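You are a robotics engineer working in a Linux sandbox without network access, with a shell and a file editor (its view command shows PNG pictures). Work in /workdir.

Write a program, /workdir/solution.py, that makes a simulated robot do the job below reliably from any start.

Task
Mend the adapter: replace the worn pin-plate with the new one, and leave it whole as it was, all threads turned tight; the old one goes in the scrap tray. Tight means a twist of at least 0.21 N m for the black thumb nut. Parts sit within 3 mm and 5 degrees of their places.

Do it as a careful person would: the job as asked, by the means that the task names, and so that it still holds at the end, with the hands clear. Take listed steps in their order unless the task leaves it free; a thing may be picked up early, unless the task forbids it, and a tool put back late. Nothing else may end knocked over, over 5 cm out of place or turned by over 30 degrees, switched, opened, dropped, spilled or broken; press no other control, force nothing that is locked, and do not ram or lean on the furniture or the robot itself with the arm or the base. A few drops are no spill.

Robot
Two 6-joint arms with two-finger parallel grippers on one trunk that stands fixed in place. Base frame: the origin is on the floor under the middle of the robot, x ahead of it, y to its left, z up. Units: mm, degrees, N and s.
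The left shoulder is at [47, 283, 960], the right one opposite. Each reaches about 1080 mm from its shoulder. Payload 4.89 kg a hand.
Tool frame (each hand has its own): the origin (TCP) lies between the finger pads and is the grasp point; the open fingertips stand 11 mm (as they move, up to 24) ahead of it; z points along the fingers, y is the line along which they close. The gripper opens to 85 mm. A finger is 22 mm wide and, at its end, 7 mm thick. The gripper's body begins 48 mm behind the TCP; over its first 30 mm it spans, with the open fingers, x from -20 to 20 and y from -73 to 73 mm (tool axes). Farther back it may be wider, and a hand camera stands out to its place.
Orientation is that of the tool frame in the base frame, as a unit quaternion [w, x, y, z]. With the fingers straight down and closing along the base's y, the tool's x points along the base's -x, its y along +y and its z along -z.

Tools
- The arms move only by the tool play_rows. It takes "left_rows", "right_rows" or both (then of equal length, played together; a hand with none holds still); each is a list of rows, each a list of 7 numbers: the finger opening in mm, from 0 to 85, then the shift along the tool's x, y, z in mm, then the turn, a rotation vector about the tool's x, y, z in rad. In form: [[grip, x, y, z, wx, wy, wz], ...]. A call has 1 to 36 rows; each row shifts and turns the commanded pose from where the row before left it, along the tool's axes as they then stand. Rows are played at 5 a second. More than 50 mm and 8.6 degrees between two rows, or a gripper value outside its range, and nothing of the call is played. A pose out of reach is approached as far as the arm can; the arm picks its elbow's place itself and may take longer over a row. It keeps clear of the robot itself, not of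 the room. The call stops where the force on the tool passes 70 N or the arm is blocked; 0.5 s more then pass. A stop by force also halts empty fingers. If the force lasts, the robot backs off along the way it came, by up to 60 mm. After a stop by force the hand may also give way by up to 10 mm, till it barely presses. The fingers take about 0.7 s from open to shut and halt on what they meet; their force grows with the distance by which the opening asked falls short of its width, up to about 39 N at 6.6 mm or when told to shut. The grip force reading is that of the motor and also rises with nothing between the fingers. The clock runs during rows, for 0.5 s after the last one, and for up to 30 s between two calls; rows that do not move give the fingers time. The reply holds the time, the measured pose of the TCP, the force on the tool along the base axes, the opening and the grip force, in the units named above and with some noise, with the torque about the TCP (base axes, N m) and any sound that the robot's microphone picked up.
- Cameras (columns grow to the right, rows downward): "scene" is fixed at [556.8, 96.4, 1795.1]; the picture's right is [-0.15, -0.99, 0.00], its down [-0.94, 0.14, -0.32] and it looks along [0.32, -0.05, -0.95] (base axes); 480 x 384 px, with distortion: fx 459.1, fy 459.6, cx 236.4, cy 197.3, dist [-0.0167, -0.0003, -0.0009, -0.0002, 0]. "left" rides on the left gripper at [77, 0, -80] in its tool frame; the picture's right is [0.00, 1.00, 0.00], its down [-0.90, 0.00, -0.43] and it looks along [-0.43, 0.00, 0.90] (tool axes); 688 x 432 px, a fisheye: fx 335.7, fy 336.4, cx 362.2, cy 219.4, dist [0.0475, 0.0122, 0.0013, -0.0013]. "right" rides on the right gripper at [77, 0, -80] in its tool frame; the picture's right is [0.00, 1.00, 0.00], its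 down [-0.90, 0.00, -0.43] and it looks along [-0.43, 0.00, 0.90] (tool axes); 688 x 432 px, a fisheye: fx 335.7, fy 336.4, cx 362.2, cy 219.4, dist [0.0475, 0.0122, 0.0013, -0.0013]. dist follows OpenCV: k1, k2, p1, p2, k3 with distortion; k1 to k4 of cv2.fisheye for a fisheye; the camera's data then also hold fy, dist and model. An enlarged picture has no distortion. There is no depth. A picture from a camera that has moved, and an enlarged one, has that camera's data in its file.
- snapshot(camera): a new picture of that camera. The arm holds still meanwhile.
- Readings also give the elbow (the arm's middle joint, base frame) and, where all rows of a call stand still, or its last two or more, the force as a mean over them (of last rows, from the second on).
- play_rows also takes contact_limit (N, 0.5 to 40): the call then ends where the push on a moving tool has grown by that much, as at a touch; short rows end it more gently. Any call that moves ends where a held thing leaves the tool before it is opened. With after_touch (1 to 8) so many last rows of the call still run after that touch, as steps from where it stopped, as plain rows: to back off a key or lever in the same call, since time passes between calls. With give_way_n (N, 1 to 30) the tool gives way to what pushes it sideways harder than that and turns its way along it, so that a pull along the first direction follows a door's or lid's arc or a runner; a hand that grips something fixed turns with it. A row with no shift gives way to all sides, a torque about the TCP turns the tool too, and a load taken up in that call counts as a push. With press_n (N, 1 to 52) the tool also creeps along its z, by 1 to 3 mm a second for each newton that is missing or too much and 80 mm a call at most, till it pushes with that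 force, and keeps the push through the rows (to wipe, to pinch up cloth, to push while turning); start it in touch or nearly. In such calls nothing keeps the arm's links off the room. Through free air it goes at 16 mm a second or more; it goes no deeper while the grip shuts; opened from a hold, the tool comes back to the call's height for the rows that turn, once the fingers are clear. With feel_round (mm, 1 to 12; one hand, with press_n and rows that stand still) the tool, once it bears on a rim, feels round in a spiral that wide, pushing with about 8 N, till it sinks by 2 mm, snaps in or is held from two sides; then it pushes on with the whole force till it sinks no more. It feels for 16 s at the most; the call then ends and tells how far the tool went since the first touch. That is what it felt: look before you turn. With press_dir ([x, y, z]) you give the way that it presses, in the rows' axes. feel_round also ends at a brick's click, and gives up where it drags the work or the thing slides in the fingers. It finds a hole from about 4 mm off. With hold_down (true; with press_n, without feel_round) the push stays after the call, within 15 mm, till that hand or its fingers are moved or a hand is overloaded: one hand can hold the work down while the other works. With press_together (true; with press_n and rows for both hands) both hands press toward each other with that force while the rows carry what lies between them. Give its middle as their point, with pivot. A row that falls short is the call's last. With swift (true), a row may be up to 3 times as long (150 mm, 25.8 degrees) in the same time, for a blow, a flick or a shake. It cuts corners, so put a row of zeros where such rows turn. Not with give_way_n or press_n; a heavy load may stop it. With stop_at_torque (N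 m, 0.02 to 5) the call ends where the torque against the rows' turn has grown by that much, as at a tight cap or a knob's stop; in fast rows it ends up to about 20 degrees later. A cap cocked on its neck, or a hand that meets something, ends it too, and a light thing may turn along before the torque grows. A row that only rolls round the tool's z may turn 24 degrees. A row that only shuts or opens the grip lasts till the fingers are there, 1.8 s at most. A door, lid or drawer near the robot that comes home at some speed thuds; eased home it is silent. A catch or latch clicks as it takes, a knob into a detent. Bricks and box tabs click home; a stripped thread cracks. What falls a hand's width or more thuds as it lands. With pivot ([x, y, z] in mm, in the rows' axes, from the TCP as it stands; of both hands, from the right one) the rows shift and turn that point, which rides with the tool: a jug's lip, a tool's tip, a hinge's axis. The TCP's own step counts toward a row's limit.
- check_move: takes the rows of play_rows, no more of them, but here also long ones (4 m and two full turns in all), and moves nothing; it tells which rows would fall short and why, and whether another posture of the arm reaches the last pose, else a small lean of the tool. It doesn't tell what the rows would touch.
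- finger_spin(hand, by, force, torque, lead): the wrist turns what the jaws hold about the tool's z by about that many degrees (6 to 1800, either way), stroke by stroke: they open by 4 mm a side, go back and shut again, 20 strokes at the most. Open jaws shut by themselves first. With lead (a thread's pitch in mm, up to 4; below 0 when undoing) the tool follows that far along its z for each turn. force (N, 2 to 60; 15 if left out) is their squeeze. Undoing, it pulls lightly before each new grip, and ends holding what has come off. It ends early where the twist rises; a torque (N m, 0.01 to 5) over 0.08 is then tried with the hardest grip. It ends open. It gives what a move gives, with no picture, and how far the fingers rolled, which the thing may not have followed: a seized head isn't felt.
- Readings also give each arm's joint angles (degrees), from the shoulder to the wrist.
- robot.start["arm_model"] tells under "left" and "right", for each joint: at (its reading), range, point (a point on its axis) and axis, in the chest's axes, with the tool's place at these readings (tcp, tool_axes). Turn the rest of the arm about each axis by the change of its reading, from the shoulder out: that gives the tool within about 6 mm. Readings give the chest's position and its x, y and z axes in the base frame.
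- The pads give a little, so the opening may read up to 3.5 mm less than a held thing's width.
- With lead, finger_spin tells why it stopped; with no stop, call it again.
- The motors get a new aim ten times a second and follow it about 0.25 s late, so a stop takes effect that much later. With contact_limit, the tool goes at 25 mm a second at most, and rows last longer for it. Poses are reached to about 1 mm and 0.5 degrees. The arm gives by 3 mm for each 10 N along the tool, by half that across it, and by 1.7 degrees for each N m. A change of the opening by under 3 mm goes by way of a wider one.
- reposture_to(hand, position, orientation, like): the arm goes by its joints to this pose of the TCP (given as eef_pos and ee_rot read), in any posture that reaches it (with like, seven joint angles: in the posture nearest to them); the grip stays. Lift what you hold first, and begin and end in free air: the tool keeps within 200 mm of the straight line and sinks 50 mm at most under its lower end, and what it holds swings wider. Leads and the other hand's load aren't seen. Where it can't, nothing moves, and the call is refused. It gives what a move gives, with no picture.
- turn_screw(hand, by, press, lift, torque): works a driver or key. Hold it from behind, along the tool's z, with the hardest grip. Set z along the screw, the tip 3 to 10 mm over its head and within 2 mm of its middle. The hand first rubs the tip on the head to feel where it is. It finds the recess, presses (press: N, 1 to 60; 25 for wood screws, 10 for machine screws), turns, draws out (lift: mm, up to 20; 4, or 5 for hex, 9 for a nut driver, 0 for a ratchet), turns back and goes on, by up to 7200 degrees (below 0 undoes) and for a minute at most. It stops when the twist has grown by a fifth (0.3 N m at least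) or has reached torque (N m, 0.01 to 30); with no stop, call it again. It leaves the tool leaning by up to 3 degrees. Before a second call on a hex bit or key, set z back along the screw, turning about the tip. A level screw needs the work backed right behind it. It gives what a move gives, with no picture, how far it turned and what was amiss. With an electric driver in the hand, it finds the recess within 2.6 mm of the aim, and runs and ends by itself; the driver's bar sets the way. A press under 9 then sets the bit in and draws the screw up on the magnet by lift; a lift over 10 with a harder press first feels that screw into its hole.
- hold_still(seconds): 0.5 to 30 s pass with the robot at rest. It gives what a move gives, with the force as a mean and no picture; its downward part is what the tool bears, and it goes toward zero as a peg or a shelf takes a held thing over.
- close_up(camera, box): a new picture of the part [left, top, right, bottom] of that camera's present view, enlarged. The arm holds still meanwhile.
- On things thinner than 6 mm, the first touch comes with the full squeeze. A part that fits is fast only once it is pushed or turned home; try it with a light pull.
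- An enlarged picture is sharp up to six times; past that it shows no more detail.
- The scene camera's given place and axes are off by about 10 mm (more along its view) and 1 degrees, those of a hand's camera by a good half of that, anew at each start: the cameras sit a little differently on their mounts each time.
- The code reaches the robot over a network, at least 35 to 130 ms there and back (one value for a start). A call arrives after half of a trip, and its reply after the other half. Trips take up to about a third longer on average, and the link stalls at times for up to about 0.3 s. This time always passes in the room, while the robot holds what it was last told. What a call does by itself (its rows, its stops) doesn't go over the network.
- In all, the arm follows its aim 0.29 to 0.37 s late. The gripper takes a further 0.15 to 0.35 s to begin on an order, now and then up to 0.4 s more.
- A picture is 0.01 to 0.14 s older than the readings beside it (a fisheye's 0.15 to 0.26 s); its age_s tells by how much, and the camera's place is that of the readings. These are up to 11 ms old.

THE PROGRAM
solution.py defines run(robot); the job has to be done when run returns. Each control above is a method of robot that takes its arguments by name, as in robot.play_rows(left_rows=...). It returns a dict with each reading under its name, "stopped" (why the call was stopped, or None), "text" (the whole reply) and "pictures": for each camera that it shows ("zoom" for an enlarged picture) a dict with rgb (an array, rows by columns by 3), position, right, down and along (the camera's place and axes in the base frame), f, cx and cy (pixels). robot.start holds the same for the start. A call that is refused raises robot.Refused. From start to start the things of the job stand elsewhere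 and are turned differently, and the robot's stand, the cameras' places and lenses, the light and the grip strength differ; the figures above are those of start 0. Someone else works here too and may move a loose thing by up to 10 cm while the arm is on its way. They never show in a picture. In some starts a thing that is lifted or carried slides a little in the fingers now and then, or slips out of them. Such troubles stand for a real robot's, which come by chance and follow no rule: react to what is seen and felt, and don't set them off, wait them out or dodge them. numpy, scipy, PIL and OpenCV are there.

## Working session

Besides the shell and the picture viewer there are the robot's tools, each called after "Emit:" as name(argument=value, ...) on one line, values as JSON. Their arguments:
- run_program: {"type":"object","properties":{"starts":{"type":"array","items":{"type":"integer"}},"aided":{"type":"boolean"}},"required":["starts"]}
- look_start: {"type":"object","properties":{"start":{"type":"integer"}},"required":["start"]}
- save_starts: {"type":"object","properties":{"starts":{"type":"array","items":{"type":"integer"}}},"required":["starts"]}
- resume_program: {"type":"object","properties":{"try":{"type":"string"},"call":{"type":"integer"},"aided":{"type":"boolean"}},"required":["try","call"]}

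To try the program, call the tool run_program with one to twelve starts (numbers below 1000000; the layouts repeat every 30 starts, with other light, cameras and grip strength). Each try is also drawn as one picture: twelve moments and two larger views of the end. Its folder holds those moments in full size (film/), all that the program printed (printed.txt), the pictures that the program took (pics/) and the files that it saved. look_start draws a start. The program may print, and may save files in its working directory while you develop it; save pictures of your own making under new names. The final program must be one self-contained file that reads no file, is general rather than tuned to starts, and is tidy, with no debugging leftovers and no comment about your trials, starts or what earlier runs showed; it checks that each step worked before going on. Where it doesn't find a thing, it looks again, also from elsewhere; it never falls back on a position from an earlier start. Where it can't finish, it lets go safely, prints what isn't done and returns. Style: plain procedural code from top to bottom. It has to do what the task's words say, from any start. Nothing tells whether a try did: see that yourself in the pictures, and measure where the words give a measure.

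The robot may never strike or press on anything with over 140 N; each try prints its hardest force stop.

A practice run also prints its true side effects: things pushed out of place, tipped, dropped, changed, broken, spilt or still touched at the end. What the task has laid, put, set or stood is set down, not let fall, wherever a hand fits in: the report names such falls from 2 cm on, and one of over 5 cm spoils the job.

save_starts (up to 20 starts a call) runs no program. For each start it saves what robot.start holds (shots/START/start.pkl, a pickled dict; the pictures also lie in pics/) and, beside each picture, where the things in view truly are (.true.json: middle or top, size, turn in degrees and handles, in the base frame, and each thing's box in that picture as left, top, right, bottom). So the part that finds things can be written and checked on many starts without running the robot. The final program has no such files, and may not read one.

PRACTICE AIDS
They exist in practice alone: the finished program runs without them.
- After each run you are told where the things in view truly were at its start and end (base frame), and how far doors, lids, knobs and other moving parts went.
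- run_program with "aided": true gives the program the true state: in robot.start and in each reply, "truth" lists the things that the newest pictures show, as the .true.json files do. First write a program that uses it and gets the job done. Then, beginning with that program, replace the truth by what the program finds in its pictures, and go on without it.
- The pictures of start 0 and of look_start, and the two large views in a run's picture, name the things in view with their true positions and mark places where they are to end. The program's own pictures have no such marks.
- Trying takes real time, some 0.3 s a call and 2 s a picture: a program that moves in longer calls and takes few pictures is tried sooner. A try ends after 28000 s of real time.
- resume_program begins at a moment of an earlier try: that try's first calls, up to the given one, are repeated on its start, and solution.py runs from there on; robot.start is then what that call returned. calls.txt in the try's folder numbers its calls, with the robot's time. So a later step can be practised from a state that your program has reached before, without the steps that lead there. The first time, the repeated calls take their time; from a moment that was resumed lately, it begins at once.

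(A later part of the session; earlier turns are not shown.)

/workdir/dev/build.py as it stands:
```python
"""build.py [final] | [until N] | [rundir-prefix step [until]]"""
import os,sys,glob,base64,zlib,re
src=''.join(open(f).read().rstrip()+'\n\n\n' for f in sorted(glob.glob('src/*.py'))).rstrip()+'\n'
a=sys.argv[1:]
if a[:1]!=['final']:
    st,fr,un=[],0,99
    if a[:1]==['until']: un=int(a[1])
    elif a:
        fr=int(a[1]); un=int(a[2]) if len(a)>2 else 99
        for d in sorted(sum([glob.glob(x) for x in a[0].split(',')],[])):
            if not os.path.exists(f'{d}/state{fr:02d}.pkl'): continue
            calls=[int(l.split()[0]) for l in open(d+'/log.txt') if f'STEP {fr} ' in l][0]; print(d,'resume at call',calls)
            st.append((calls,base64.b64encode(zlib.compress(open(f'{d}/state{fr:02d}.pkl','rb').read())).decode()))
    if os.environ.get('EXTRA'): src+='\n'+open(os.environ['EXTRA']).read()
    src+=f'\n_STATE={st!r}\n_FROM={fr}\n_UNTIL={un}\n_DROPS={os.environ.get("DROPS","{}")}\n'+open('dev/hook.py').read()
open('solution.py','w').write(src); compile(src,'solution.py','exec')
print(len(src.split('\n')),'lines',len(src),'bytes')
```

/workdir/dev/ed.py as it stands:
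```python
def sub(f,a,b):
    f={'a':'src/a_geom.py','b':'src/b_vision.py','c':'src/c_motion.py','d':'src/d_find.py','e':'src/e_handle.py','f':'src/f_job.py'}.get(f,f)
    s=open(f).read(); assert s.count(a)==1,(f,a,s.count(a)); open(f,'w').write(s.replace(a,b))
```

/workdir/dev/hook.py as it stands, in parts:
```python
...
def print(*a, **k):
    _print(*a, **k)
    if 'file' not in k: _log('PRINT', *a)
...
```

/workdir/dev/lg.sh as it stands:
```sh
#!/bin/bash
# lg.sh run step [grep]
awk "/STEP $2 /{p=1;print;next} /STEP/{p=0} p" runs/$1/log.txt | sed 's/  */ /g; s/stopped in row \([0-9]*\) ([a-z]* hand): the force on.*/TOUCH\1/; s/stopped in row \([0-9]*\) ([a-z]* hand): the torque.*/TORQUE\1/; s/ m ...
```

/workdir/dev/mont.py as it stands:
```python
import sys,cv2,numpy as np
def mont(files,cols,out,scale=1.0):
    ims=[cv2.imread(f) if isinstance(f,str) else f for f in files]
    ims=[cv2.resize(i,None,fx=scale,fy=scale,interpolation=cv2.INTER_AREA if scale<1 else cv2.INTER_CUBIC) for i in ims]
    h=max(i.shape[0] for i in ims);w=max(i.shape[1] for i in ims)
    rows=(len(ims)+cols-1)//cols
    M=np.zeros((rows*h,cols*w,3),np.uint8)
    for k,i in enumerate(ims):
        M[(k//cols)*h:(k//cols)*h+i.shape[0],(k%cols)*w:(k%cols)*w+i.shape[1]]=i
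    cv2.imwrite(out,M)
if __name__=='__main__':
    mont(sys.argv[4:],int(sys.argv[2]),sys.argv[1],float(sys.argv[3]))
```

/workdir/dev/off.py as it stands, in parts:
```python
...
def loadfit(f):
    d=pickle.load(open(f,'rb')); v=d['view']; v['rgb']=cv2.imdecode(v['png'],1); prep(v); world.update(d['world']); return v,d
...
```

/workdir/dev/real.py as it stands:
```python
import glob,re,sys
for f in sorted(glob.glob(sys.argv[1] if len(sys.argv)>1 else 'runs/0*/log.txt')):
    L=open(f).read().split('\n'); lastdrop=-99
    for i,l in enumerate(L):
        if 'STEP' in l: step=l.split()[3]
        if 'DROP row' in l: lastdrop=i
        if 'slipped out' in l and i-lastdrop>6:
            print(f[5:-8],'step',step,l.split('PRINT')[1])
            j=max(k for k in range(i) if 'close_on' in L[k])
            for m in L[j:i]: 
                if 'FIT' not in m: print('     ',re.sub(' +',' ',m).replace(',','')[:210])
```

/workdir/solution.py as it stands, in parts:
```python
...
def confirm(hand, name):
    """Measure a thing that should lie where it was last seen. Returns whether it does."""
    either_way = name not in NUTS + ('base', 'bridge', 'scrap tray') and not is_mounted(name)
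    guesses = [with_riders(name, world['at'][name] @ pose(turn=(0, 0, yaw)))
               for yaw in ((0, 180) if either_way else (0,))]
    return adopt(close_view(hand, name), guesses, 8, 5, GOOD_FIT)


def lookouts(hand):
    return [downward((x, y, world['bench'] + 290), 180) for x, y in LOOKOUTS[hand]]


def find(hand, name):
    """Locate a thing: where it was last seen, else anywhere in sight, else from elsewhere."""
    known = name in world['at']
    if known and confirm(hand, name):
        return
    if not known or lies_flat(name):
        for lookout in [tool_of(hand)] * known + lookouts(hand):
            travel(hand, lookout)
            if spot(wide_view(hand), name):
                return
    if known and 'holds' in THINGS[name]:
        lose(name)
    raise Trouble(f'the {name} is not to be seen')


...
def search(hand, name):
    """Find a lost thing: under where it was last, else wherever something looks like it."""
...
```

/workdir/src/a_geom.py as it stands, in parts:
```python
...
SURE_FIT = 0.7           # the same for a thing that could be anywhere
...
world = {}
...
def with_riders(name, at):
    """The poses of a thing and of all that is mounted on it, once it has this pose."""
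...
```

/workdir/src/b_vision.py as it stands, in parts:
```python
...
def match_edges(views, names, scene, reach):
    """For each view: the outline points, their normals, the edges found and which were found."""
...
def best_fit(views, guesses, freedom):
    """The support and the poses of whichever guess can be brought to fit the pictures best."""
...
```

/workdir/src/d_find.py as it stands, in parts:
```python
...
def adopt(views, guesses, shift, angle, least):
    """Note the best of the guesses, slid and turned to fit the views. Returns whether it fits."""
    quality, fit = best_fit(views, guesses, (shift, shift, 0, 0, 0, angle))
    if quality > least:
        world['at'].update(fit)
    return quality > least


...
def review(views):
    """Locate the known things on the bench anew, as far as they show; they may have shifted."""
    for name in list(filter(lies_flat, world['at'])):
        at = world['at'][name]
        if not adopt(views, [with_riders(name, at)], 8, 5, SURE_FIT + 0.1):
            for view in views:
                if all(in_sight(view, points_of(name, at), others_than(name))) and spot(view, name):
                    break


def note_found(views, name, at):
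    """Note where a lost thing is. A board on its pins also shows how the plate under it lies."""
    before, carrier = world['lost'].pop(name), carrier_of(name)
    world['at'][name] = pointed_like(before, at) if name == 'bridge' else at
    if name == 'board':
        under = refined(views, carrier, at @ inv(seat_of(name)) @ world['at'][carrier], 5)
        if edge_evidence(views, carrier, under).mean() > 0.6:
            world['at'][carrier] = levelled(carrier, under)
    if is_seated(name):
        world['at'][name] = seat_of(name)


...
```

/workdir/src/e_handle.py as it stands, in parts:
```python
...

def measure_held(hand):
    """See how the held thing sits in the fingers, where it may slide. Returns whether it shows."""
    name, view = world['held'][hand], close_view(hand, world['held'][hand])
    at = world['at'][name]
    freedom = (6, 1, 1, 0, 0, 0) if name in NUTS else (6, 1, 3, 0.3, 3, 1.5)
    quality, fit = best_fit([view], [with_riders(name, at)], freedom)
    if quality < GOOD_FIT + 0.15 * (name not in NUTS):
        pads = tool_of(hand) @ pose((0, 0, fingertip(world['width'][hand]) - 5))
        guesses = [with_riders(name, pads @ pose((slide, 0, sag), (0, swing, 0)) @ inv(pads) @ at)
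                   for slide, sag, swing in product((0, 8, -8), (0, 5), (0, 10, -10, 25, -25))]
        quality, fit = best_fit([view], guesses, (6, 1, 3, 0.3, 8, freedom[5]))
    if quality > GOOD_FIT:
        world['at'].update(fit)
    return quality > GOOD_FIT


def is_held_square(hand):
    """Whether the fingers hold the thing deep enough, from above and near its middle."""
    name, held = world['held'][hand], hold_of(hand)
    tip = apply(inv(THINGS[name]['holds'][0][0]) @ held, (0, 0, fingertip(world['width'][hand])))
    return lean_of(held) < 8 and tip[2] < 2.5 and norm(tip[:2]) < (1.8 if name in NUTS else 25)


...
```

```bash
cd /workdir && cat > /tmp/e.py <<'EOF'
exec(open('dev/ed.py').read())
sub('d','''    """Locate the known things on the bench anew, as far as they show; they may have shifted."""
    for name in list(filter(lies_flat, world['at'])):
        at = world['at'][name]
        if not adopt(views, [with_riders(name, at)], 8, 5, SURE_FIT + 0.1):
''','''    """Locate the known things on the bench anew, as far as they show; they may have shifted.

    One that is missing is sought only when nothing is lost, as a lost thing may cover it.
    """
    for name in list(filter(lies_flat, world['at'])):
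        at = world['at'][name]
        if not adopt(views, [with_riders(name, at)], 8, 5, SURE_FIT + 0.1) and not world['lost']:
''')
sub('d','''            note_found(views, name, at)
''','''            note_found(views, name, at)
            review(views)
''')
EOF
python /tmp/e.py; awk 'length>100 {print FILENAME": "FNR}' src/*.py; python dev/build.py
```

```text
1683 lines 75474 bytes
```

Emit:
run_program(starts=[46,47,48,54,55,56,57,58,59,60,61,62], aided=true)

```text
start 46: the program ran to its end; ended at 981 s after 438 calls; force stops 0; side effects: none; picture: runs/031_start46/film.png
truly, at the start (base frame, mm): pin-plate middle [780.0, 167.0, 751.0], turned 88.0 degrees; white guide plate middle [885.0, 105.0, 811.0], turned -90.0 degrees; green reference board middle [885.0, 105.0, 819.0], turned -90.0 degrees; red hold-down bridge middle [885.0, 105.0, 828.0], turned -90.0 degrees; black thumb nut middle [885.0, 161.0, 852.0], turned -90.0 degrees; black thumb nut middle [885.0, 49.0, 852.0], turned -90.0 degrees; worn pin-plate middle [885.0, 105.0, 801.0], turned -90.0 degrees; scrap tray top [895.0, -205.0, 744.0], turned -90.0 degrees
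truly, at the end (base frame, mm): pin-plate middle [885.0, 105.0, 801.0], turned -91.0 degrees; white guide plate middle [885.0, 105.0, 811.0], turned -90.0 degrees; green reference board middle [884.0, 105.0, 819.0], turned -90.0 degrees; red hold-down bridge middle [885.0, 105.0, 828.0], turned -90.0 degrees; black thumb nut middle [885.0, 161.0, 852.0], turned -47.0 degrees; black thumb nut middle [884.0, 49.0, 852.0], turned -41.0 degrees; worn pin-plate middle [895.0, -205.0, 755.0], turned -90.0 degrees; scrap tray top [895.0, -205.0, 744.0], turned -90.0 degrees
The second nut takes 0.34 N m.
The first nut takes 0.39 N m.
The adapter is mended and tight, and the worn pin-plate is in the scrap tray.

start 47: the program ran to its end; ended at 880 s after 415 calls; force stops 0; side effects: none; picture: runs/031_start47/film.png
truly, at the start (base frame, mm): pin-plate middle [803.0, 296.0, 751.0], turned -167.0 degrees; white guide plate middle [835.0, 155.0, 811.0], turned -90.0 degrees; green reference board middle [835.0, 155.0, 819.0], turned -90.0 degrees; red hold-down bridge middle [835.0, 155.0, 828.0], turned -90.0 degrees; black thumb nut middle [835.0, 211.0, 852.0], turned -90.0 degrees; black thumb nut middle [835.0, 99.0, 852.0], turned -90.0 degrees; worn pin-plate middle [835.0, 155.0, 801.0], turned -90.0 degrees; scrap tray top [845.0, -155.0, 744.0], turned -90.0 degrees
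truly, at the end (base frame, mm): pin-plate middle [835.0, 155.0, 801.0], turned -91.0 degrees; white guide plate middle [835.0, 155.0, 811.0], turned -90.0 degrees; green reference board middle [836.0, 155.0, 819.0], turned -90.0 degrees; red hold-down bridge middle [835.0, 154.0, 828.0], turned -90.0 degrees; black thumb nut middle [835.0, 211.0, 852.0], turned -45.0 degrees; black thumb nut middle [835.0, 99.0, 852.0], turned -42.0 degrees; worn pin-plate middle [846.0, -154.0, 755.0], turned -90.0 degrees; scrap tray top [845.0, -155.0, 744.0], turned -90.0 degrees
The second nut takes 0.39 N m.
The first nut takes 0.34 N m.
The adapter is mended and tight, and the worn pin-plate is in the scrap tray.

start 48: the program ran to its end; ended at 928 s after 436 calls; force stops 0; side effects: none; picture: runs/031_start48/film.png
truly, at the start (base frame, mm): pin-plate middle [971.0, 299.0, 751.0], turned 131.0 degrees; white guide plate middle [885.0, 105.0, 811.0], turned -90.0 degrees; green reference board middle [885.0, 105.0, 819.0], turned -90.0 degrees; red hold-down bridge middle [885.0, 105.0, 828.0], turned -90.0 degrees; black thumb nut middle [885.0, 161.0, 852.0], turned -90.0 degrees; black thumb nut middle [885.0, 49.0, 852.0], turned -90.0 degrees; worn pin-plate middle [885.0, 105.0, 801.0], turned -90.0 degrees; scrap tray top [895.0, -205.0, 744.0], turned -90.0 degrees; white weighing cup middle [410.0, 710.0, 930.0], turned 0.0 degrees; scrap tray middle [895.0, -205.0, 757.0], turned -90.0 degrees
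truly, at the end (base frame, mm): pin-plate middle [885.0, 105.0, 801.0], turned -90.0 degrees; white guide plate middle [885.0, 105.0, 811.0], turned -89.0 degrees; green reference board middle [885.0, 105.0, 819.0], turned -89.0 degrees; red hold-down bridge middle [885.0, 105.0, 828.0], turned -90.0 degrees; black thumb nut middle [885.0, 161.0, 852.0], turned -42.0 degrees; black thumb nut middle [885.0, 49.0, 852.0], turned -42.0 degrees; worn pin-plate middle [897.0, -207.0, 755.0], turned -90.0 degrees; scrap tray top [895.0, -205.0, 744.0], turned -90.0 degrees
The second nut takes 0.36 N m.
The first nut takes 0.34 N m.
The adapter is mended and tight, and the worn pin-plate is in the scrap tray.

start 54: the program ran to its end; ended at 887 s after 439 calls; force stops 0; side effects: none; picture: runs/031_start54/film.png
truly, at the start (base frame, mm): pin-plate middle [802.0, 416.0, 751.0], turned -160.0 degrees; white guide plate middle [885.0, 105.0, 811.0], turned -90.0 degrees; green reference board middle [885.0, 105.0, 819.0], turned -90.0 degrees; red hold-down bridge middle [885.0, 105.0, 828.0], turned -90.0 degrees; black thumb nut middle [885.0, 161.0, 852.0], turned -90.0 degrees; black thumb nut middle [885.0, 49.0, 852.0], turned -90.0 degrees; worn pin-plate middle [885.0, 105.0, 801.0], turned -90.0 degrees; scrap tray top [895.0, -205.0, 744.0], turned -90.0 degrees; white weighing cup middle [410.0, 710.0, 930.0], turned 0.0 degrees; yellow screw cup middle [290.0, 710.0, 930.0], turned 0.0 degrees
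truly, at the end (base frame, mm): pin-plate middle [885.0, 106.0, 801.0], turned -90.0 degrees; white guide plate middle [885.0, 105.0, 811.0], turned -90.0 degrees; green reference board middle [885.0, 105.0, 819.0], turned -90.0 degrees; red hold-down bridge middle [885.0, 105.0, 828.0], turned -90.0 degrees; black thumb nut middle [885.0, 161.0, 852.0], turned -70.0 degrees; black thumb nut middle [885.0, 49.0, 852.0], turned -44.0 degrees; worn pin-plate middle [896.0, -205.0, 755.0], turned -90.0 degrees; scrap tray top [895.0, -205.0, 744.0], turned -90.0 degrees; white weighing cup middle [410.0, 710.0, 930.0], turned 0.0 degrees
The second nut takes 0.36 N m.
The first nut takes 0.36 N m.
The adapter is mended and tight, and the worn pin-plate is in the scrap tray.

start 55: the program ran to its end; ended at 884 s after 415 calls; force stops 0; side effects: none; picture: runs/031_start55/film.png
truly, at the start (base frame, mm): pin-plate middle [901.0, 251.0, 751.0], turned 126.0 degrees; white guide plate middle [835.0, 55.0, 811.0], turned -90.0 degrees; green reference board middle [835.0, 55.0, 819.0], turned -90.0 degrees; red hold-down bridge middle [835.0, 55.0, 828.0], turned -90.0 degrees; black thumb nut middle [835.0, 111.0, 852.0], turned -90.0 degrees; black thumb nut middle [835.0, -1.0, 852.0], turned -90.0 degrees; worn pin-plate middle [835.0, 55.0, 801.0], turned -90.0 degrees; scrap tray top [845.0, -255.0, 744.0], turned -90.0 degrees; white weighing cup middle [360.0, 660.0, 930.0], turned 0.0 degrees
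truly, at the end (base frame, mm): pin-plate middle [835.0, 55.0, 801.0], turned -90.0 degrees; white guide plate middle [836.0, 55.0, 811.0], turned -90.0 degrees; green reference board middle [836.0, 55.0, 819.0], turned -90.0 degrees; red hold-down bridge middle [835.0, 55.0, 828.0], turned -90.0 degrees; black thumb nut middle [835.0, 111.0, 852.0], turned -42.0 degrees; black thumb nut middle [835.0, -1.0, 852.0], turned -46.0 degrees; worn pin-plate middle [845.0, -253.0, 755.0], turned -90.0 degrees; scrap tray top [845.0, -255.0, 744.0], turned -90.0 degrees
The second nut takes 0.41 N m.
The first nut takes 0.38 N m.
The adapter is mended and tight, and the worn pin-plate is in the scrap tray.

start 56: the program ran to its end; ended at 977 s after 455 calls; force stops 0; side effects: none; picture: runs/031_start56/film.png
truly, at the start (base frame, mm): pin-plate middle [853.0, 435.0, 751.0], turned -12.0 degrees; white guide plate middle [885.0, 105.0, 811.0], turned -90.0 degrees; green reference board middle [885.0, 105.0, 819.0], turned -90.0 degrees; red hold-down bridge middle [885.0, 105.0, 828.0], turned -90.0 degrees; black thumb nut middle [885.0, 161.0, 852.0], turned -90.0 degrees; black thumb nut middle [885.0, 49.0, 852.0], turned -90.0 degrees; worn pin-plate middle [885.0, 105.0, 801.0], turned -90.0 degrees; scrap tray top [895.0, -205.0, 744.0], turned -90.0 degrees
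truly, at the end (base frame, mm): pin-plate middle [885.0, 105.0, 801.0], turned -89.0 degrees; white guide plate middle [885.0, 105.0, 811.0], turned -91.0 degrees; green reference board middle [885.0, 105.0, 819.0], turned -91.0 degrees; red hold-down bridge middle [885.0, 106.0, 828.0], turned -91.0 degrees; black thumb nut middle [885.0, 161.0, 852.0], turned -55.0 degrees; black thumb nut middle [885.0, 49.0, 852.0], turned -46.0 degrees; worn pin-plate middle [895.0, -204.0, 755.0], turned -90.0 degrees; scrap tray top [895.0, -205.0, 744.0], turned -90.0 degrees
The second nut takes 0.39 N m.
Trying again: the first nut has slipped out of the fingers.
The first nut takes 0.37 N m.
The adapter is mended and tight, and the worn pin-plate is in the scrap tray.

start 57: the program ran to its end; ended at 960 s after 421 calls; force stops 0; side effects: none; picture: runs/031_start57/film.png
truly, at the start (base frame, mm): pin-plate middle [884.0, 381.0, 751.0], turned -177.0 degrees; white guide plate middle [835.0, 205.0, 811.0], turned -90.0 degrees; green reference board middle [835.0, 205.0, 819.0], turned -90.0 degrees; red hold-down bridge middle [835.0, 205.0, 828.0], turned -90.0 degrees; black thumb nut middle [835.0, 261.0, 852.0], turned -90.0 degrees; black thumb nut middle [835.0, 149.0, 852.0], turned -90.0 degrees; worn pin-plate middle [835.0, 205.0, 801.0], turned -90.0 degrees; scrap tray top [845.0, -105.0, 744.0], turned -90.0 degrees
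truly, at the end (base frame, mm): pin-plate middle [835.0, 205.0, 801.0], turned -90.0 degrees; white guide plate middle [835.0, 204.0, 811.0], turned -90.0 degrees; green reference board middle [835.0, 204.0, 819.0], turned -90.0 degrees; red hold-down bridge middle [835.0, 206.0, 828.0], turned -90.0 degrees; black thumb nut middle [835.0, 261.0, 852.0], turned -42.0 degrees; black thumb nut middle [835.0, 149.0, 852.0], turned -45.0 degrees; worn pin-plate middle [845.0, -107.0, 755.0], turned -90.0 degrees; scrap tray top [845.0, -105.0, 744.0], turned -90.0 degrees; adapter base middle [833.0, 205.0, 798.0], turned -90.0 degrees
The second nut takes 0.41 N m.
The first nut takes 0.37 N m.
The adapter is mended and tight, and the worn pin-plate is in the scrap tray.

start 58: the program ran to its end; ended at 943 s after 453 calls; force stops 0; side effects: none; picture: runs/031_start58/film.png
truly, at the start (base frame, mm): pin-plate middle [894.0, 365.0, 751.0], turned 45.0 degrees; white guide plate middle [885.0, 105.0, 811.0], turned -90.0 degrees; green reference board middle [885.0, 105.0, 819.0], turned -90.0 degrees; red hold-down bridge middle [885.0, 105.0, 828.0], turned -90.0 degrees; black thumb nut middle [885.0, 161.0, 852.0], turned -90.0 degrees; black thumb nut middle [885.0, 49.0, 852.0], turned -90.0 degrees; worn pin-plate middle [885.0, 105.0, 801.0], turned -90.0 degrees; scrap tray top [895.0, -205.0, 744.0], turned -90.0 degrees; adapter base middle [883.0, 105.0, 798.0], turned -90.0 degrees
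truly, at the end (base frame, mm): pin-plate middle [885.0, 105.0, 801.0], turned -90.0 degrees; white guide plate middle [885.0, 106.0, 811.0], turned -90.0 degrees; green reference board middle [885.0, 105.0, 819.0], turned -90.0 degrees; red hold-down bridge middle [885.0, 106.0, 828.0], turned -90.0 degrees; black thumb nut middle [885.0, 161.0, 852.0], turned -50.0 degrees; black thumb nut middle [885.0, 49.0, 852.0], turned -55.0 degrees; worn pin-plate middle [896.0, -205.0, 755.0], turned -90.0 degrees; scrap tray top [895.0, -205.0, 744.0], turned -90.0 degrees
Trying again: the guide plate has slipped out of the fingers.
The second nut takes 0.38 N m.
The first nut takes 0.39 N m.
The adapter is mended and tight, and the worn pin-plate is in the scrap tray.

start 59: the program ran to its end; ended at 861 s after 406 calls; force stops 0; side effects: none; picture: runs/031_start59/film.png
truly, at the start (base frame, mm): pin-plate middle [750.0, 322.0, 751.0], turned 163.0 degrees; white guide plate middle [835.0, 105.0, 811.0], turned -90.0 degrees; green reference board middle [835.0, 105.0, 819.0], turned -90.0 degrees; red hold-down bridge middle [835.0, 105.0, 828.0], turned -90.0 degrees; black thumb nut middle [835.0, 161.0, 852.0], turned -90.0 degrees; black thumb nut middle [835.0, 49.0, 852.0], turned -90.0 degrees; worn pin-plate middle [835.0, 105.0, 801.0], turned -90.0 degrees; scrap tray top [845.0, -205.0, 744.0], turned -90.0 degrees; scrap tray middle [845.0, -205.0, 757.0], turned -90.0 degrees; adapter base middle [833.0, 105.0, 798.0], turned -90.0 degrees
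truly, at the end (base frame, mm): pin-plate middle [835.0, 106.0, 801.0], turned -90.0 degrees; white guide plate middle [834.0, 106.0, 811.0], turned -90.0 degrees; green reference board middle [835.0, 106.0, 819.0], turned -90.0 degrees; red hold-down bridge middle [835.0, 105.0, 828.0], turned -90.0 degrees; black thumb nut middle [835.0, 161.0, 852.0], turned -62.0 degrees; black thumb nut middle [835.0, 49.0, 852.0], turned -44.0 degrees; worn pin-plate middle [845.0, -204.0, 755.0], turned -90.0 degrees; scrap tray top [845.0, -205.0, 744.0], turned -90.0 degrees
The second nut takes 0.38 N m.
The first nut takes 0.39 N m.
The adapter is mended and tight, and the worn pin-plate is in the scrap tray.

start 60: the program ran to its end; ended at 926 s after 432 calls; force stops 0; side effects: none; picture: runs/031_start60/film.png
truly, at the start (base frame, mm): pin-plate middle [900.0, 374.0, 751.0], turned 75.0 degrees; white guide plate middle [885.0, 105.0, 811.0], turned -90.0 degrees; green reference board middle [885.0, 105.0, 819.0], turned -90.0 degrees; red hold-down bridge middle [885.0, 105.0, 828.0], turned -90.0 degrees; black thumb nut middle [885.0, 161.0, 852.0], turned -90.0 degrees; black thumb nut middle [885.0, 49.0, 852.0], turned -90.0 degrees; worn pin-plate middle [885.0, 105.0, 801.0], turned -90.0 degrees; scrap tray top [895.0, -205.0, 744.0], turned -90.0 degrees; scrap tray middle [895.0, -205.0, 757.0], turned -90.0 degrees
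truly, at the end (base frame, mm): pin-plate middle [884.0, 105.0, 801.0], turned -90.0 degrees; white guide plate middle [884.0, 106.0, 811.0], turned -90.0 degrees; green reference board middle [884.0, 106.0, 819.0], turned -90.0 degrees; red hold-down bridge middle [884.0, 106.0, 828.0], turned -89.0 degrees; black thumb nut middle [883.0, 161.0, 852.0], turned -44.0 degrees; black thumb nut middle [885.0, 49.0, 852.0], turned -42.0 degrees; worn pin-plate middle [895.0, -203.0, 755.0], turned -90.0 degrees; scrap tray top [895.0, -205.0, 744.0], turned -90.0 degrees; white weighing cup middle [410.0, 710.0, 930.0], turned 0.0 degrees
The second nut takes 0.40 N m.
The first nut takes 0.38 N m.
The adapter is mended and tight, and the worn pin-plate is in the scrap tray.

start 61: the program ran to its end; ended at 864 s after 422 calls; force stops 0; side effects: none; picture: runs/031_start61/film.png
truly, at the start (base frame, mm): pin-plate middle [934.0, 302.0, 751.0], turned 131.0 degrees; white guide plate middle [885.0, 105.0, 811.0], turned -90.0 degrees; green reference board middle [885.0, 105.0, 819.0], turned -90.0 degrees; red hold-down bridge middle [885.0, 105.0, 828.0], turned -90.0 degrees; black thumb nut middle [885.0, 161.0, 852.0], turned -90.0 degrees; black thumb nut middle [885.0, 49.0, 852.0], turned -90.0 degrees; worn pin-plate middle [885.0, 105.0, 801.0], turned -90.0 degrees; scrap tray top [895.0, -205.0, 744.0], turned -90.0 degrees
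truly, at the end (base frame, mm): pin-plate middle [885.0, 105.0, 801.0], turned -89.0 degrees; white guide plate middle [885.0, 105.0, 811.0], turned -90.0 degrees; green reference board middle [884.0, 105.0, 819.0], turned -90.0 degrees; red hold-down bridge middle [885.0, 105.0, 828.0], turned -90.0 degrees; black thumb nut middle [885.0, 161.0, 852.0], turned -48.0 degrees; black thumb nut middle [885.0, 49.0, 852.0], turned -54.0 degrees; worn pin-plate middle [894.0, -205.0, 755.0], turned -90.0 degrees; scrap tray top [895.0, -205.0, 744.0], turned -90.0 degrees
The second nut takes 0.37 N m.
The first nut takes 0.37 N m.
The adapter is mended and tight, and the worn pin-plate is in the scrap tray.

start 62: the program ran to its end; ended at 902 s after 428 calls; force stops 0; side effects: none; picture: runs/031_start62/film.png
truly, at the start (base frame, mm): pin-plate middle [821.0, 242.0, 751.0], turned 88.0 degrees; white guide plate middle [835.0, 55.0, 811.0], turned -90.0 degrees; green reference board middle [835.0, 55.0, 819.0], turned -90.0 degrees; red hold-down bridge middle [835.0, 55.0, 828.0], turned -90.0 degrees; black thumb nut middle [835.0, 111.0, 852.0], turned -90.0 degrees; black thumb nut middle [835.0, -1.0, 852.0], turned -90.0 degrees; worn pin-plate middle [835.0, 55.0, 801.0], turned -90.0 degrees; scrap tray top [845.0, -255.0, 744.0], turned -90.0 degrees
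truly, at the end (base frame, mm): pin-plate middle [834.0, 55.0, 801.0], turned -90.0 degrees; white guide plate middle [835.0, 55.0, 811.0], turned -89.0 degrees; green reference board middle [835.0, 55.0, 819.0], turned -89.0 degrees; red hold-down bridge middle [835.0, 55.0, 828.0], turned -90.0 degrees; black thumb nut middle [835.0, 111.0, 852.0], turned -47.0 degrees; black thumb nut middle [835.0, -1.0, 852.0], turned -43.0 degrees; worn pin-plate middle [845.0, -257.0, 755.0], turned -90.0 degrees; scrap tray top [845.0, -255.0, 744.0], turned -90.0 degrees
The second nut takes 0.37 N m.
The first nut takes 0.34 N m.
The adapter is mended and tight, and the worn pin-plate is in the scrap tray.
```

```bash
cd /workdir && python dev/build.py final; cp solution.py dev/final_v6.py; rm -rf src_v6; cp -r src src_v6; for r in runs/031_*; do echo "== $r"; grep FIT $r/log.txt | sed 's/  */ /g' | python -c "
import sys,re
for l in sys.stdin:
    m=re.search(r' (\d\.\d\d) \d+ ',l)
    if float(m.group(1))<0.8: print(l[:150].rstrip())
"; done; for r in runs/031_*; do for s in 11 12; do bash dev/lg.sh ${r#runs/} $s 'FIT.*adopt base' 200 | tail -1 | sed 's/.*adopt base//; s/\[.*\] d/ /' | cut -c1-50; done; done
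```

```text
1582 lines 68940 bytes
== runs/031_start46
 124 295.4 FIT 009 measure_held second nut 0.77 1 [838.09 361.64 780.49 -0.08 0.08 90.16] d [ 0.28 0.07 -0.06 0. 0. 0. ] ([855.0, 286.0, 748.0], -159.
 236 550.4 FIT 028 adopt base 0.65 1 [884.52 104.77 739.81 0. 0. 89.83] d [-0.23 0.68 0. 0. 0. -0.45] ([882.0, 105.0, 798.0], -91.0, 0)
== runs/031_start47
 127 281.8 FIT 009 measure_held second nut 0.70 1 [873.71 400.69 779.99 0.16 -0. 90. ] d [ 0.31 -0.01 -0.06 0. -0. 0. ] ([793.0, 388.0, 748.0], -163.0
 214 463.6 FIT 025 adopt base 0.64 1 [834.93 155.51 739.8 0. 0. 89.94] d [0.74 0.32 0. 0. 0. 0.03] ([833.0, 155.0, 798.0], -90.0, 0)
 316 668.1 FIT 038 adopt second nut 0.78 1 [834.98 98.9 843.8 0. 0. 89.98] d [-0.55 0.15 0. 0. 0. -0.02] ([793.0, 388.0, 748.0], -163.0, 0) ([835.0, 9
 327 689.5 FIT 041 measure_held first nut 0.79 1 [ 834.6 212.48 866.06 -0.2 0.05 -108.16] d [ 0.13 -1.17 -0.04 0. -0. -0. ] ([835.0, 212.0, 875.0], -2
== runs/031_start48
 401 860.1 FIT 046 calibrate worn pin-plate 0.59 6 [730.88 -40.17 741.26 0. 0. 90.06] d [ 2.33 -0.88 1.19 0. 0. 0.06] ([734.0, -45.0, 751.0], -90.0, 0
== runs/031_start54
 289 586.1 FIT 038 measure_held second nut 0.74 1 [ 884.47 49.38 851.41 -0.08 -0.03 -119.07] d [-0.01 0.02 0.03 0. 0. 0. ] ([854.0, 284.0, 748.0], -16
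 338 687.0 FIT 040 adopt second nut 0.69 1 [884.9 49.36 844.23 0. 0. 90.24] d [0.07 0.15 0. 0. 0. 0.06] ([854.0, 284.0, 748.0], -160.0, 0) ([885.0, 49
 414 838.4 FIT 048 adopt scrap tray 0.79 1 [ 897.94 -208.91 740.23 0. 0. 89.88] d [-2.25 -1.86 0. 0. 0. -0.25] ([895.0, -205.0, 757.0], -90.0, 0)
 417 846.1 FIT 049 adopt worn pin-plate 0.26 2 [695.42 125.18 740.23 0. 0. -90.1 ] d [ 2.86 -0.39 0. 0. 0. 179.34] ([695.0, 63.0, 751.0], -90.0, 0)
== runs/031_start55
 67 154.8 FIT 006 measure_held first nut 0.74 1 [797.72 232.51 780.66 -0.24 0.08 90.16] d [ 1.23 -0.06 -0.08 -0. -0. 0. ] ([798.0, 232.0, 788.0], -156
== runs/031_start56
 219 472.9 FIT 029 adopt bridge 0.64 1 [764.57 169.97 739.74 0. 0. 89.54] d [-0.04 0.43 0. 0. 0. 0.12] ([764.0, 170.0, 756.0], -91.0, 0)
 243 533.0 FIT 034 adopt second nut 0.79 1 [776.25 305.15 739.74 0. 0. 90. ] d [ 0.15 1.25 0. 0. 0. -0. ] ([854.0, 284.0, 748.0], -160.0, 0) ([777.0,
 308 667.1 FIT 039 adopt first nut 0.00 1 [855. 285. 739.74 0. 0. 90. ] d [0. 0. 0. 0. 0. 0.] ([798.0, 321.0, 748.0], -168.0, 0) ([885.0, 49.0, 852.0]
== runs/031_start57
== runs/031_start58
== runs/031_start59
 69 154.1 FIT 006 measure_held first nut 0.77 1 [880.27 267.4 778.97 -0. -0.16 89.84] d [ 0.5 0.1 -0.07 0. 0. 0. ] ([880.0, 267.0, 787.0], -161.0, 0)
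== runs/031_start60
 339 731.9 FIT 041 adopt first nut 0.78 1 [819.42 260.2 740.51 0. 0. 90. ] d [ 0.2 0.58 0. 0. 0. -0. ] ([820.0, 260.0, 748.0], -160.0, 0) ([885.0, 49.
 423 908.5 FIT 051 adopt scrap tray 0.79 1 [ 894.48 -204.39 740.51 0. 0. 90.73] d [ 2.1 3.6 0. 0. 0. -0.09] ([895.0, -205.0, 757.0], -90.0, 0)
 424 908.5 FIT 052 measure_held worn pin-plate 0.77 1 [ 898.7 -208.54 784.39 0.24 0. 90.88] d [ 0.06 0.35 0.28 0. -0.24 0.09] ([899.0, -207.0, 795.0],
== runs/031_start61
 414 846.5 FIT 050 measure_held worn pin-plate 0.78 1 [ 896.67 -206.4 785.64 0.03 0.16 89.54] d [ 0.02 0.13 0.26 -0. -0.03 -0.05] ([897.0, -206.0, 796
== runs/031_start62
 224 485.3 FIT 026 adopt base 0.67 1 [835.4 55.26 740.23 0. 0. 90.35] d [ 0.42 -0.08 0. 0. 0. 0.34] ([833.0, 55.0, 798.0], -90.0, 0)
 347 731.5 FIT 046 measure_held first nut 0.79 1 [ 833.76 111.76 851.22 -0.4 0.34 -116.15] d [ 0.06 -0.53 0.15 -0. -0. -0. ] ([835.0, 111.0, 859.0], -
 0.96 1   [ 0.08 0.16 0. 0. 0. -0.04] ([883.0 105.
 0.96 1   [ 0.25 -0.41 0. 0. 0. 0.01] ([883.0 105.
 0.92 1   [ 0.15 -0.21 0. 0. 0. 0.09] ([833.0 155.
 0.93 1   [ 0.19 -0.15 0. 0. 0. 0.1 ] ([833.0 155.
 0.98 1   [-0.02 -0.27 0. 0. 0. -0.26] ([883.0 105
 0.97 1   [0.29 0.09 0. 0. 0. 0.03] ([883.0 105.0 
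 0.93 1   [0.25 0.3 0. 0. 0. 0.1 ] ([883.0 105.0 7
 0.93 1   [ 0.05 0.49 0. 0. 0. -0.06] ([883.0 105.
 0.97 1   [0.03 0.14 0. 0. 0. 0.04] ([833.0 55.0 7
 0.98 1   [ 0.07 -0.3 0. 0. 0. -0.03] ([833.0 55.0
 0.95 1   [-0.09 -0.64 0. 0. 0. 0.08] ([883.0 105.
 0.95 1   [ 0.18 -0.48 0. 0. 0. 0.12] ([883.0 105.
 0.96 1   [ 0.2 0.17 0. 0. 0. -0.04] ([833.0 205.0
 0.98 1   [-0.4 -0.18 0. 0. 0. 0.1 ] ([833.0 205.0
 0.95 1   [-0.2 -0.24 0. 0. 0. -0.06] ([883.0 105.
 0.90 1   [0.36 0.26 0. 0. 0. 0.2 ] ([883.0 105.0 
 0.92 1   [0.16 0.27 0. 0. 0. 0.12] ([833.0 105.0 
 0.95 1   [ 0.02 -0.21 0. 0. 0. 0.06] ([833.0 105.
 0.94 1   [0.06 0.18 0. 0. 0. 0.03] ([882.0 105.0 
 0.96 1   [-0.23 0.23 0. 0. 0. -0.01] ([882.0 105.
 0.94 1   [-0.04 0.39 0. 0. 0. 0.02] ([883.0 105.0
 0.94 1   [0.5 0.74 0. 0. 0. 0.08] ([883.0 105.0 7
 0.97 1   [ 0.21 0.63 0. 0. 0. -0.05] ([833.0 55.0
 0.95 1   [0.72 0.44 0. 0. 0. 0.29] ([833.0 55.0 7
```

```bash
cd /workdir && python dev/mont.py dev/o2.png 3 0.6 runs/031_start46/f028.jpg runs/031_start47/f025.jpg runs/031_start62/f026.jpg runs/031_start56/f029.jpg runs/031_start54/f040.jpg runs/031_start47/f009.jpg; cat runs/0{1[5-9],2,3}*/log.txt | grep "FIT.*adopt" | sed 's/  */ /g' | python -c "
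import sys,re,collections,numpy as np
D=collections.defaultdict(list)
for l in sys.stdin:
    m=re.search(r'adopt (.*) (\d\.\d\d) \d+ ',l)
    if m: D[m.group(1)].append(float(m.group(2)))
for k,v in D.items(): print(k,len(v),np.histogram(v,[0,.3,.4,.5,.55,.6,.65,.7,.75,.8,.9,1.01])[0])
"
```

```text
scrap tray 142 [  2   0   0   0   0   0   0   1   4  14 121]
new pin-plate 281 [  7   0   0   1   0   1   4   2   4  44 218]
base 1083 [  2   0   2   0  64  41   7   3  52  33 879]
first nut 178 [ 4  0  4  9  2  2  4  4  5 46 98]
second nut 157 [ 4  0  0  0  2  0  1  2  6 59 83]
bridge 145 [  2   0   0   0   0   1   0   0   1  10 131]
guide plate 164 [  0   0   5   6   0   1   1   0   3  16 132]
board 53 [ 0  4 12 10  8  6  1  0  1  7  4]
worn pin-plate 157 [  4  11   2   0   0   0   0   0   0  16 124]
- 11 [11  0  0  0  0  0  0  0  0  0  0]
```

View /workdir/dev/o2.png

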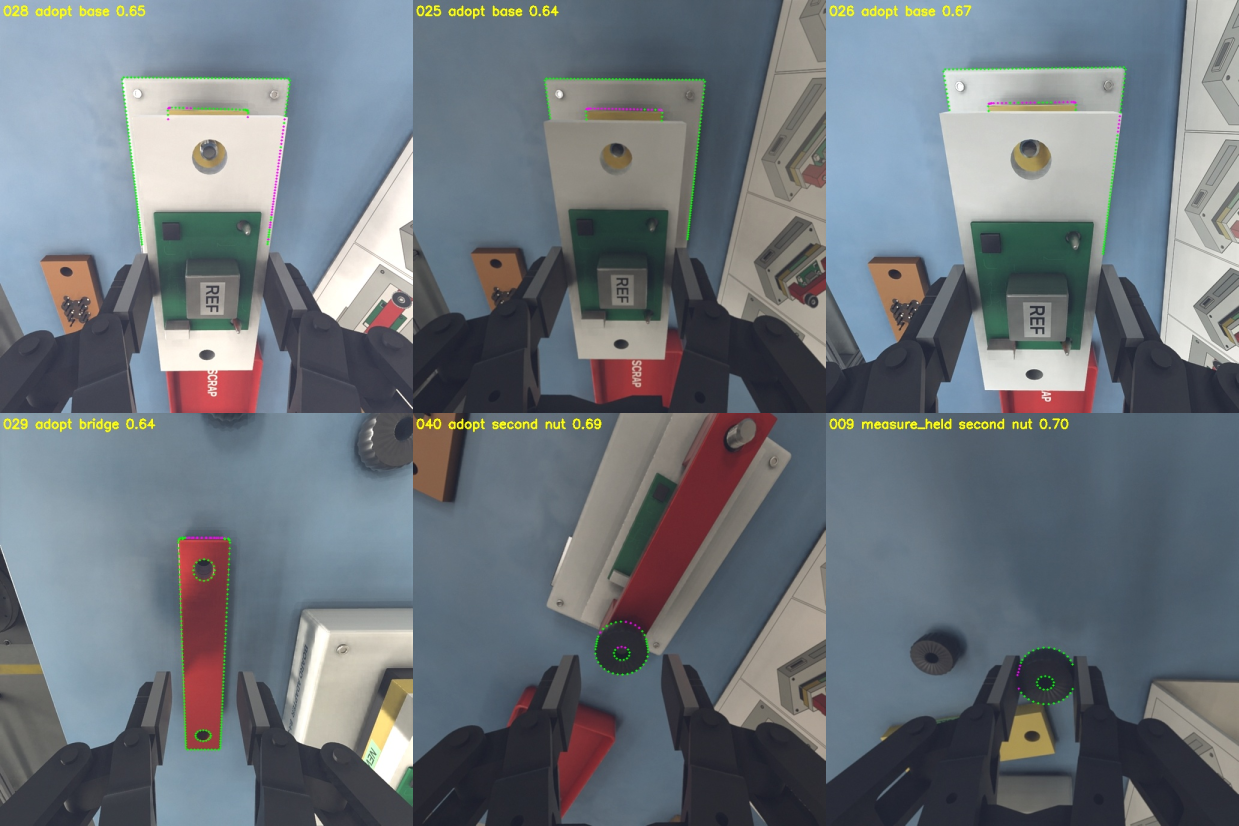

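```bash
cd /workdir && python - <<'EOF'
import glob,re,collections
for f in sorted(glob.glob('runs/0*/log.txt')):
    if int(f[5:8])<15: continue
    D=collections.defaultdict(list); step=0
    for l in open(f):
        if 'STEP' in l: step=' '.join(l.split()[3:-2])
        m=re.search(r'FIT (\d+) adopt (.*) (\d\.\d\d) \d+ ',l)
        if m and 0.3<float(m.group(3))<0.7: D[step,m.group(2)].append((m.group(1),float(m.group(3))))
    for k,v in D.items(): print(f[5:-8],k,len(v),v[:3])
EOF
```

```text
015_start12 ('2 bring left first nut', 'first nut') 4 [('008', 0.51), ('011', 0.51), ('014', 0.63)]
015_start12 ('4 bring left bridge', 'base') 1 [('030', 0.6)]
015_start12 ('5 bring left guide plate', 'guide plate') 11 [('079', 0.51), ('082', 0.49), ('085', 0.49)]
015_start13 ('3 bring left second nut', 'second nut') 2 [('012', 0.57), ('016', 0.56)]
015_start15 ('4 bring left bridge', 'base') 105 [('018', 0.57), ('019', 0.6), ('021', 0.57)]
015_start19 ('8 bring left guide plate', 'base') 1 [('036', 0.64)]
015_start21 ('5 bring left guide plate', 'board') 32 [('034', 0.5), ('045', 0.4), ('050', 0.45)]
015_start22 ('5 bring left guide plate', 'board') 3 [('171', 0.6), ('172', 0.58), ('248', 0.35)]
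015_start23 ('10 bring left bridge', 'base') 1 [('032', 0.6)]
015_start6 ('5 bring left guide plate', 'guide plate') 1 [('038', 0.65)]
015_start6 ('5 bring left guide plate', 'board') 1 [('039', 0.62)]
015_start7 ('12 bring left first nut', 'first nut') 14 [('056', 0.69), ('059', 0.57), ('062', 0.43)]
015_start8 ('2 bring left first nut', 'first nut') 3 [('008', 0.53), ('015', 0.67), ('018', 0.41)]
015_start8 ('5 bring left guide plate', 'board') 5 [('057', 0.48), ('062', 0.31), ('071', 0.4)]
016_start12 ('8 bring left guide plate', 'base') 1 [('034', 0.59)]
016_start6 ('7 bring left new pin-plate', 'new pin-plate') 1 [('023', 0.51)]
018_start14 ('1 survey', 'new pin-plate') 2 [('003', 0.68), ('004', 0.64)]
022_start10 ('8 bring left guide plate', 'base') 1 [('036', 0.69)]
023_start0 ('1 survey', 'new pin-plate') 1 [('005', 0.68)]
023_start10 ('1 survey', 'new pin-plate') 1 [('005', 0.68)]
025_start14 ('1 survey', 'new pin-plate') 1 [('005', 0.65)]
027_start1 ('5 bring left guide plate', 'guide plate') 1 [('021', 0.6)]
027_start2 ('7 bring left new pin-plate', 'base') 1 [('021', 0.66)]
027_start26 ('15 clear_away', 'worn pin-plate') 13 [('061', 0.37), ('065', 0.35), ('069', 0.34)]
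031_start46 ('8 bring left guide plate', 'base') 1 [('028', 0.65)]
031_start47 ('8 bring left guide plate', 'base') 1 [('025', 0.64)]
031_start54 ('11 bring left second nut', 'second nut') 1 [('040', 0.69)]
031_start56 ('10 bring left bridge', 'bridge') 1 [('029', 0.64)]
031_start62 ('8 bring left guide plate', 'base') 1 [('026', 0.67)]
```

```bash
cd /workdir && cat > dev/v5.py <<'EOF'
exec(open('dev/off.py').read())
import re
def sup(views, guess, reach):
    expected, confirmed = np.eye(2) * 2, np.zeros((2, 2))
    for _, _, normals, _, found in match_edges(views, list(guess), {**world['at'], **guess}, reach):
        expected += normals.T @ normals
        confirmed += normals[found].T @ normals[found]
    return round(float(np.linalg.eigvals(inv(expected) @ confirmed).real.min()),2)
for f in sorted(glob.glob('runs/0*/log.txt')):
    if int(f[5:8])<15: continue
    seen=set()
    for l in open(f):
        if 'STEP' in l: step=l.split()[3]
        m=re.search(r'FIT (\d+) (adopt|measure_held) (.*) (\d\.\d\d) \d+ ',l)
        if m and 0.2<float(m.group(4))<0.72 and (step,m.group(3)) not in seen:
            seen.add((step,m.group(3))); v,d=loadfit(f[:-7]+'f%s.pkl'%m.group(1))
            q,fit=best_fit([v],d['guesses'],d['freedom'])
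            print(f[5:-8],step,m.group(1),m.group(2),m.group(3),v.get('model'),m.group(4),[sup([v],fit,r) for r in (2,3,4)],flush=True)
EOF
timeout 500 python dev/v5.py
```

```text
015_start12 2 008 adopt first nut None 0.51 [0.53, 0.55, 0.64]
015_start12 4 030 adopt base None 0.60 [0.62, 0.65, 0.67]
015_start12 5 079 adopt guide plate None 0.51 [0.51, 0.54, 0.55]
015_start13 3 012 adopt second nut None 0.57 [0.57, 0.6, 0.72]
015_start15 2 009 measure_held first nut None 0.51 [0.51, 0.67, 0.69]
015_start15 4 018 adopt base None 0.57 [0.58, 0.62, 0.64]
015_start19 4 017 adopt bridge None 0.27 [0.31, 0.36, 0.42]
015_start19 8 036 adopt base None 0.64 [0.95, 0.95, 0.95]
015_start21 5 034 adopt board None 0.50 [0.52, 0.58, 0.6]
015_start22 5 171 adopt board None 0.60 [0.61, 0.67, 0.71]
015_start23 10 032 adopt base None 0.60 [0.61, 0.61, 0.63]
015_start6 3 013 measure_held second nut None 0.59 [0.59, 0.67, 0.71]
015_start6 5 038 adopt guide plate None 0.65 [0.65, 0.7, 0.75]
015_start6 5 039 adopt board None 0.62 [0.63, 0.85, 0.9]
015_start7 12 045 adopt first nut None 0.26 [0.24, 0.31, 0.34]
015_start8 2 008 adopt first nut None 0.53 [0.53, 0.65, 0.67]
015_start8 5 057 adopt board None 0.48 [0.66, 0.73, 0.73]
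016_start12 8 034 adopt base None 0.59 [0.61, 0.61, 0.61]
016_start15 4 012 measure_held bridge None 0.69 [0.69, 0.93, 0.95]
016_start21 11 043 measure_held second nut None 0.61 [0.61, 0.68, 0.68]
016_start6 7 023 adopt new pin-plate fisheye 0.51 [0.51, 0.54, 0.56]
018_start14 1 003 adopt new pin-plate fisheye 0.68 [0.68, 0.97, 0.97]
018_start14 2 010 measure_held first nut None 0.44 [0.44, 0.44, 0.44]
018_start14 10 047 adopt base None 0.70 [0.71, 0.91, 0.96]
018_start24 11 046 measure_held second nut None 0.47 [0.47, 0.5, 0.52]
022_start10 8 036 adopt base None 0.69 [0.69, 0.73, 0.96]
023_start0 1 005 adopt new pin-plate fisheye 0.68 [0.68, 0.73, 0.75]
023_start10 1 005 adopt new pin-plate fisheye 0.68 [0.68, 0.71, 0.71]
025_start14 1 005 adopt new pin-plate fisheye 0.65 [0.65, 0.65, 0.73]
027_start1 4 012 measure_held bridge None 0.70 [0.7, 0.93, 0.96]
027_start1 5 021 adopt guide plate None 0.60 [0.6, 0.67, 0.72]
027_start17 12 041 measure_held first nut None 0.62 [0.62, 0.65, 0.68]
027_start2 7 021 adopt base None 0.66 [0.66, 0.89, 0.97]
027_start24 8 027 measure_held guide plate None 0.45 [0.45, 0.51, 0.57]
027_start24 15 050 adopt scrap tray None 0.22 [0.22, 0.22, 0.32]
027_start26 15 061 adopt worn pin-plate None 0.37 [0.37, 0.43, 0.5]
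027_start5 11 038 adopt second nut None 0.23 [0.23, 0.25, 0.26]
027_start9 13 050 measure_held worn pin-plate None 0.51 [0.51, 0.53, 0.55]
031_start46 8 028 adopt base None 0.65 [0.65, 0.67, 0.9]
031_start47 3 009 measure_held second nut None 0.70 [0.7, 0.7, 0.7]
031_start47 8 025 adopt base None 0.64 [0.64, 0.95, 0.97]
031_start54 11 040 adopt second nut None 0.69 [0.69, 0.69, 0.72]
031_start54 15 049 adopt worn pin-plate None 0.26 [0.26, 0.26, 0.26]
031_start56 10 029 adopt bridge None 0.64 [0.64, 0.96, 0.96]
031_start62 8 026 adopt base None 0.67 [0.67, 0.77, 0.88]
```

```bash
cd /workdir && cat > /tmp/e.py <<'EOF'
exec(open('dev/ed.py').read())
s=open('src/e_handle.py').read(); blk=s[s.index('def measure_held'):s.index('def is_held_square')]
sub('e',blk,'')
sub('d','def lookouts(hand):',blk+'def lookouts(hand):')
sub('d','''    if known and confirm(hand, name):
        return
''','''    if known and confirm(hand, name):
        return
    if hand in world['held']:
        measure_held(hand)
''')
EOF
python /tmp/e.py; awk 'length>100 {print FILENAME": "FNR}' src/*.py; python dev/build.py final; cp solution.py dev/final_v6.py; rm -rf src_v6; cp -r src src_v6; python dev/real.py 'runs/031*/log.txt' | head -40
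```

```text
1584 lines 68997 bytes
031_start56 step 12  Trying again: the first nut has slipped out of the fingers.
       316 680.1 set_grip close_on l 3 [797.7 322.1 767.4] [180.2 0.2 -0.1] q -2.6 F [-0.2 1.0 -0.4] Mz -0.01 w 29.4
       317 681.8 move lower l 5 [798.8 322.0 775.5] [180.2 0.2 -0.1] q -2.6 F [-0.1 -0.8 -0.8] Mz 0.0 w 29.4
       318 684.6 travel hover l 27 [819.8 282.3 850.9] [180.2 0.2 -0.1] q 0.5 F [-0.4 1.1 -0.1] Mz 0.0 w 0.0 stopped in row 11 (left hand): the held thing left the tool; the commanded pose is now the measured one
       319 686.5 set_grip follow l 3 [819.5 282.2 851.2] [180.1 0.2 -0.1] q 0.5 F [-0.7 0.4 -0.5] Mz 0.03 w 40.0
031_start58 step 8  Trying again: the guide plate has slipped out of the fingers.
       209 456.6 set_grip close_on l 3 [786.9 468.1 762.6] [89.8 -0.2 0.1] q -104.5 F [0.1 0.1 0.6] Mz 0.01 w 53.8
       210 458.3 move lower l 5 [787.5 467.1 770.0] [89.8 -0.2 0. ] q -104.4 F [0.0 -0.7 -1.1] Mz 0.0 w 53.8
       211 461.6 travel hover l 36 [817.5 358.8 804.3] [89.8 -0.1 0.1] q -95.6 F [-1.0 -0.7 0.0] Mz 0.01 w 0.0 stopped in row 15 (left hand): the held thing left the tool; the commanded pose is now the measured one
       212 463.7 set_grip follow l 3 [816.9 358.7 805.2] [89.8 -0.1 0.1] q -95.6 F [-0.2 0.7 -0.5] Mz 0.0 w 65.6
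```

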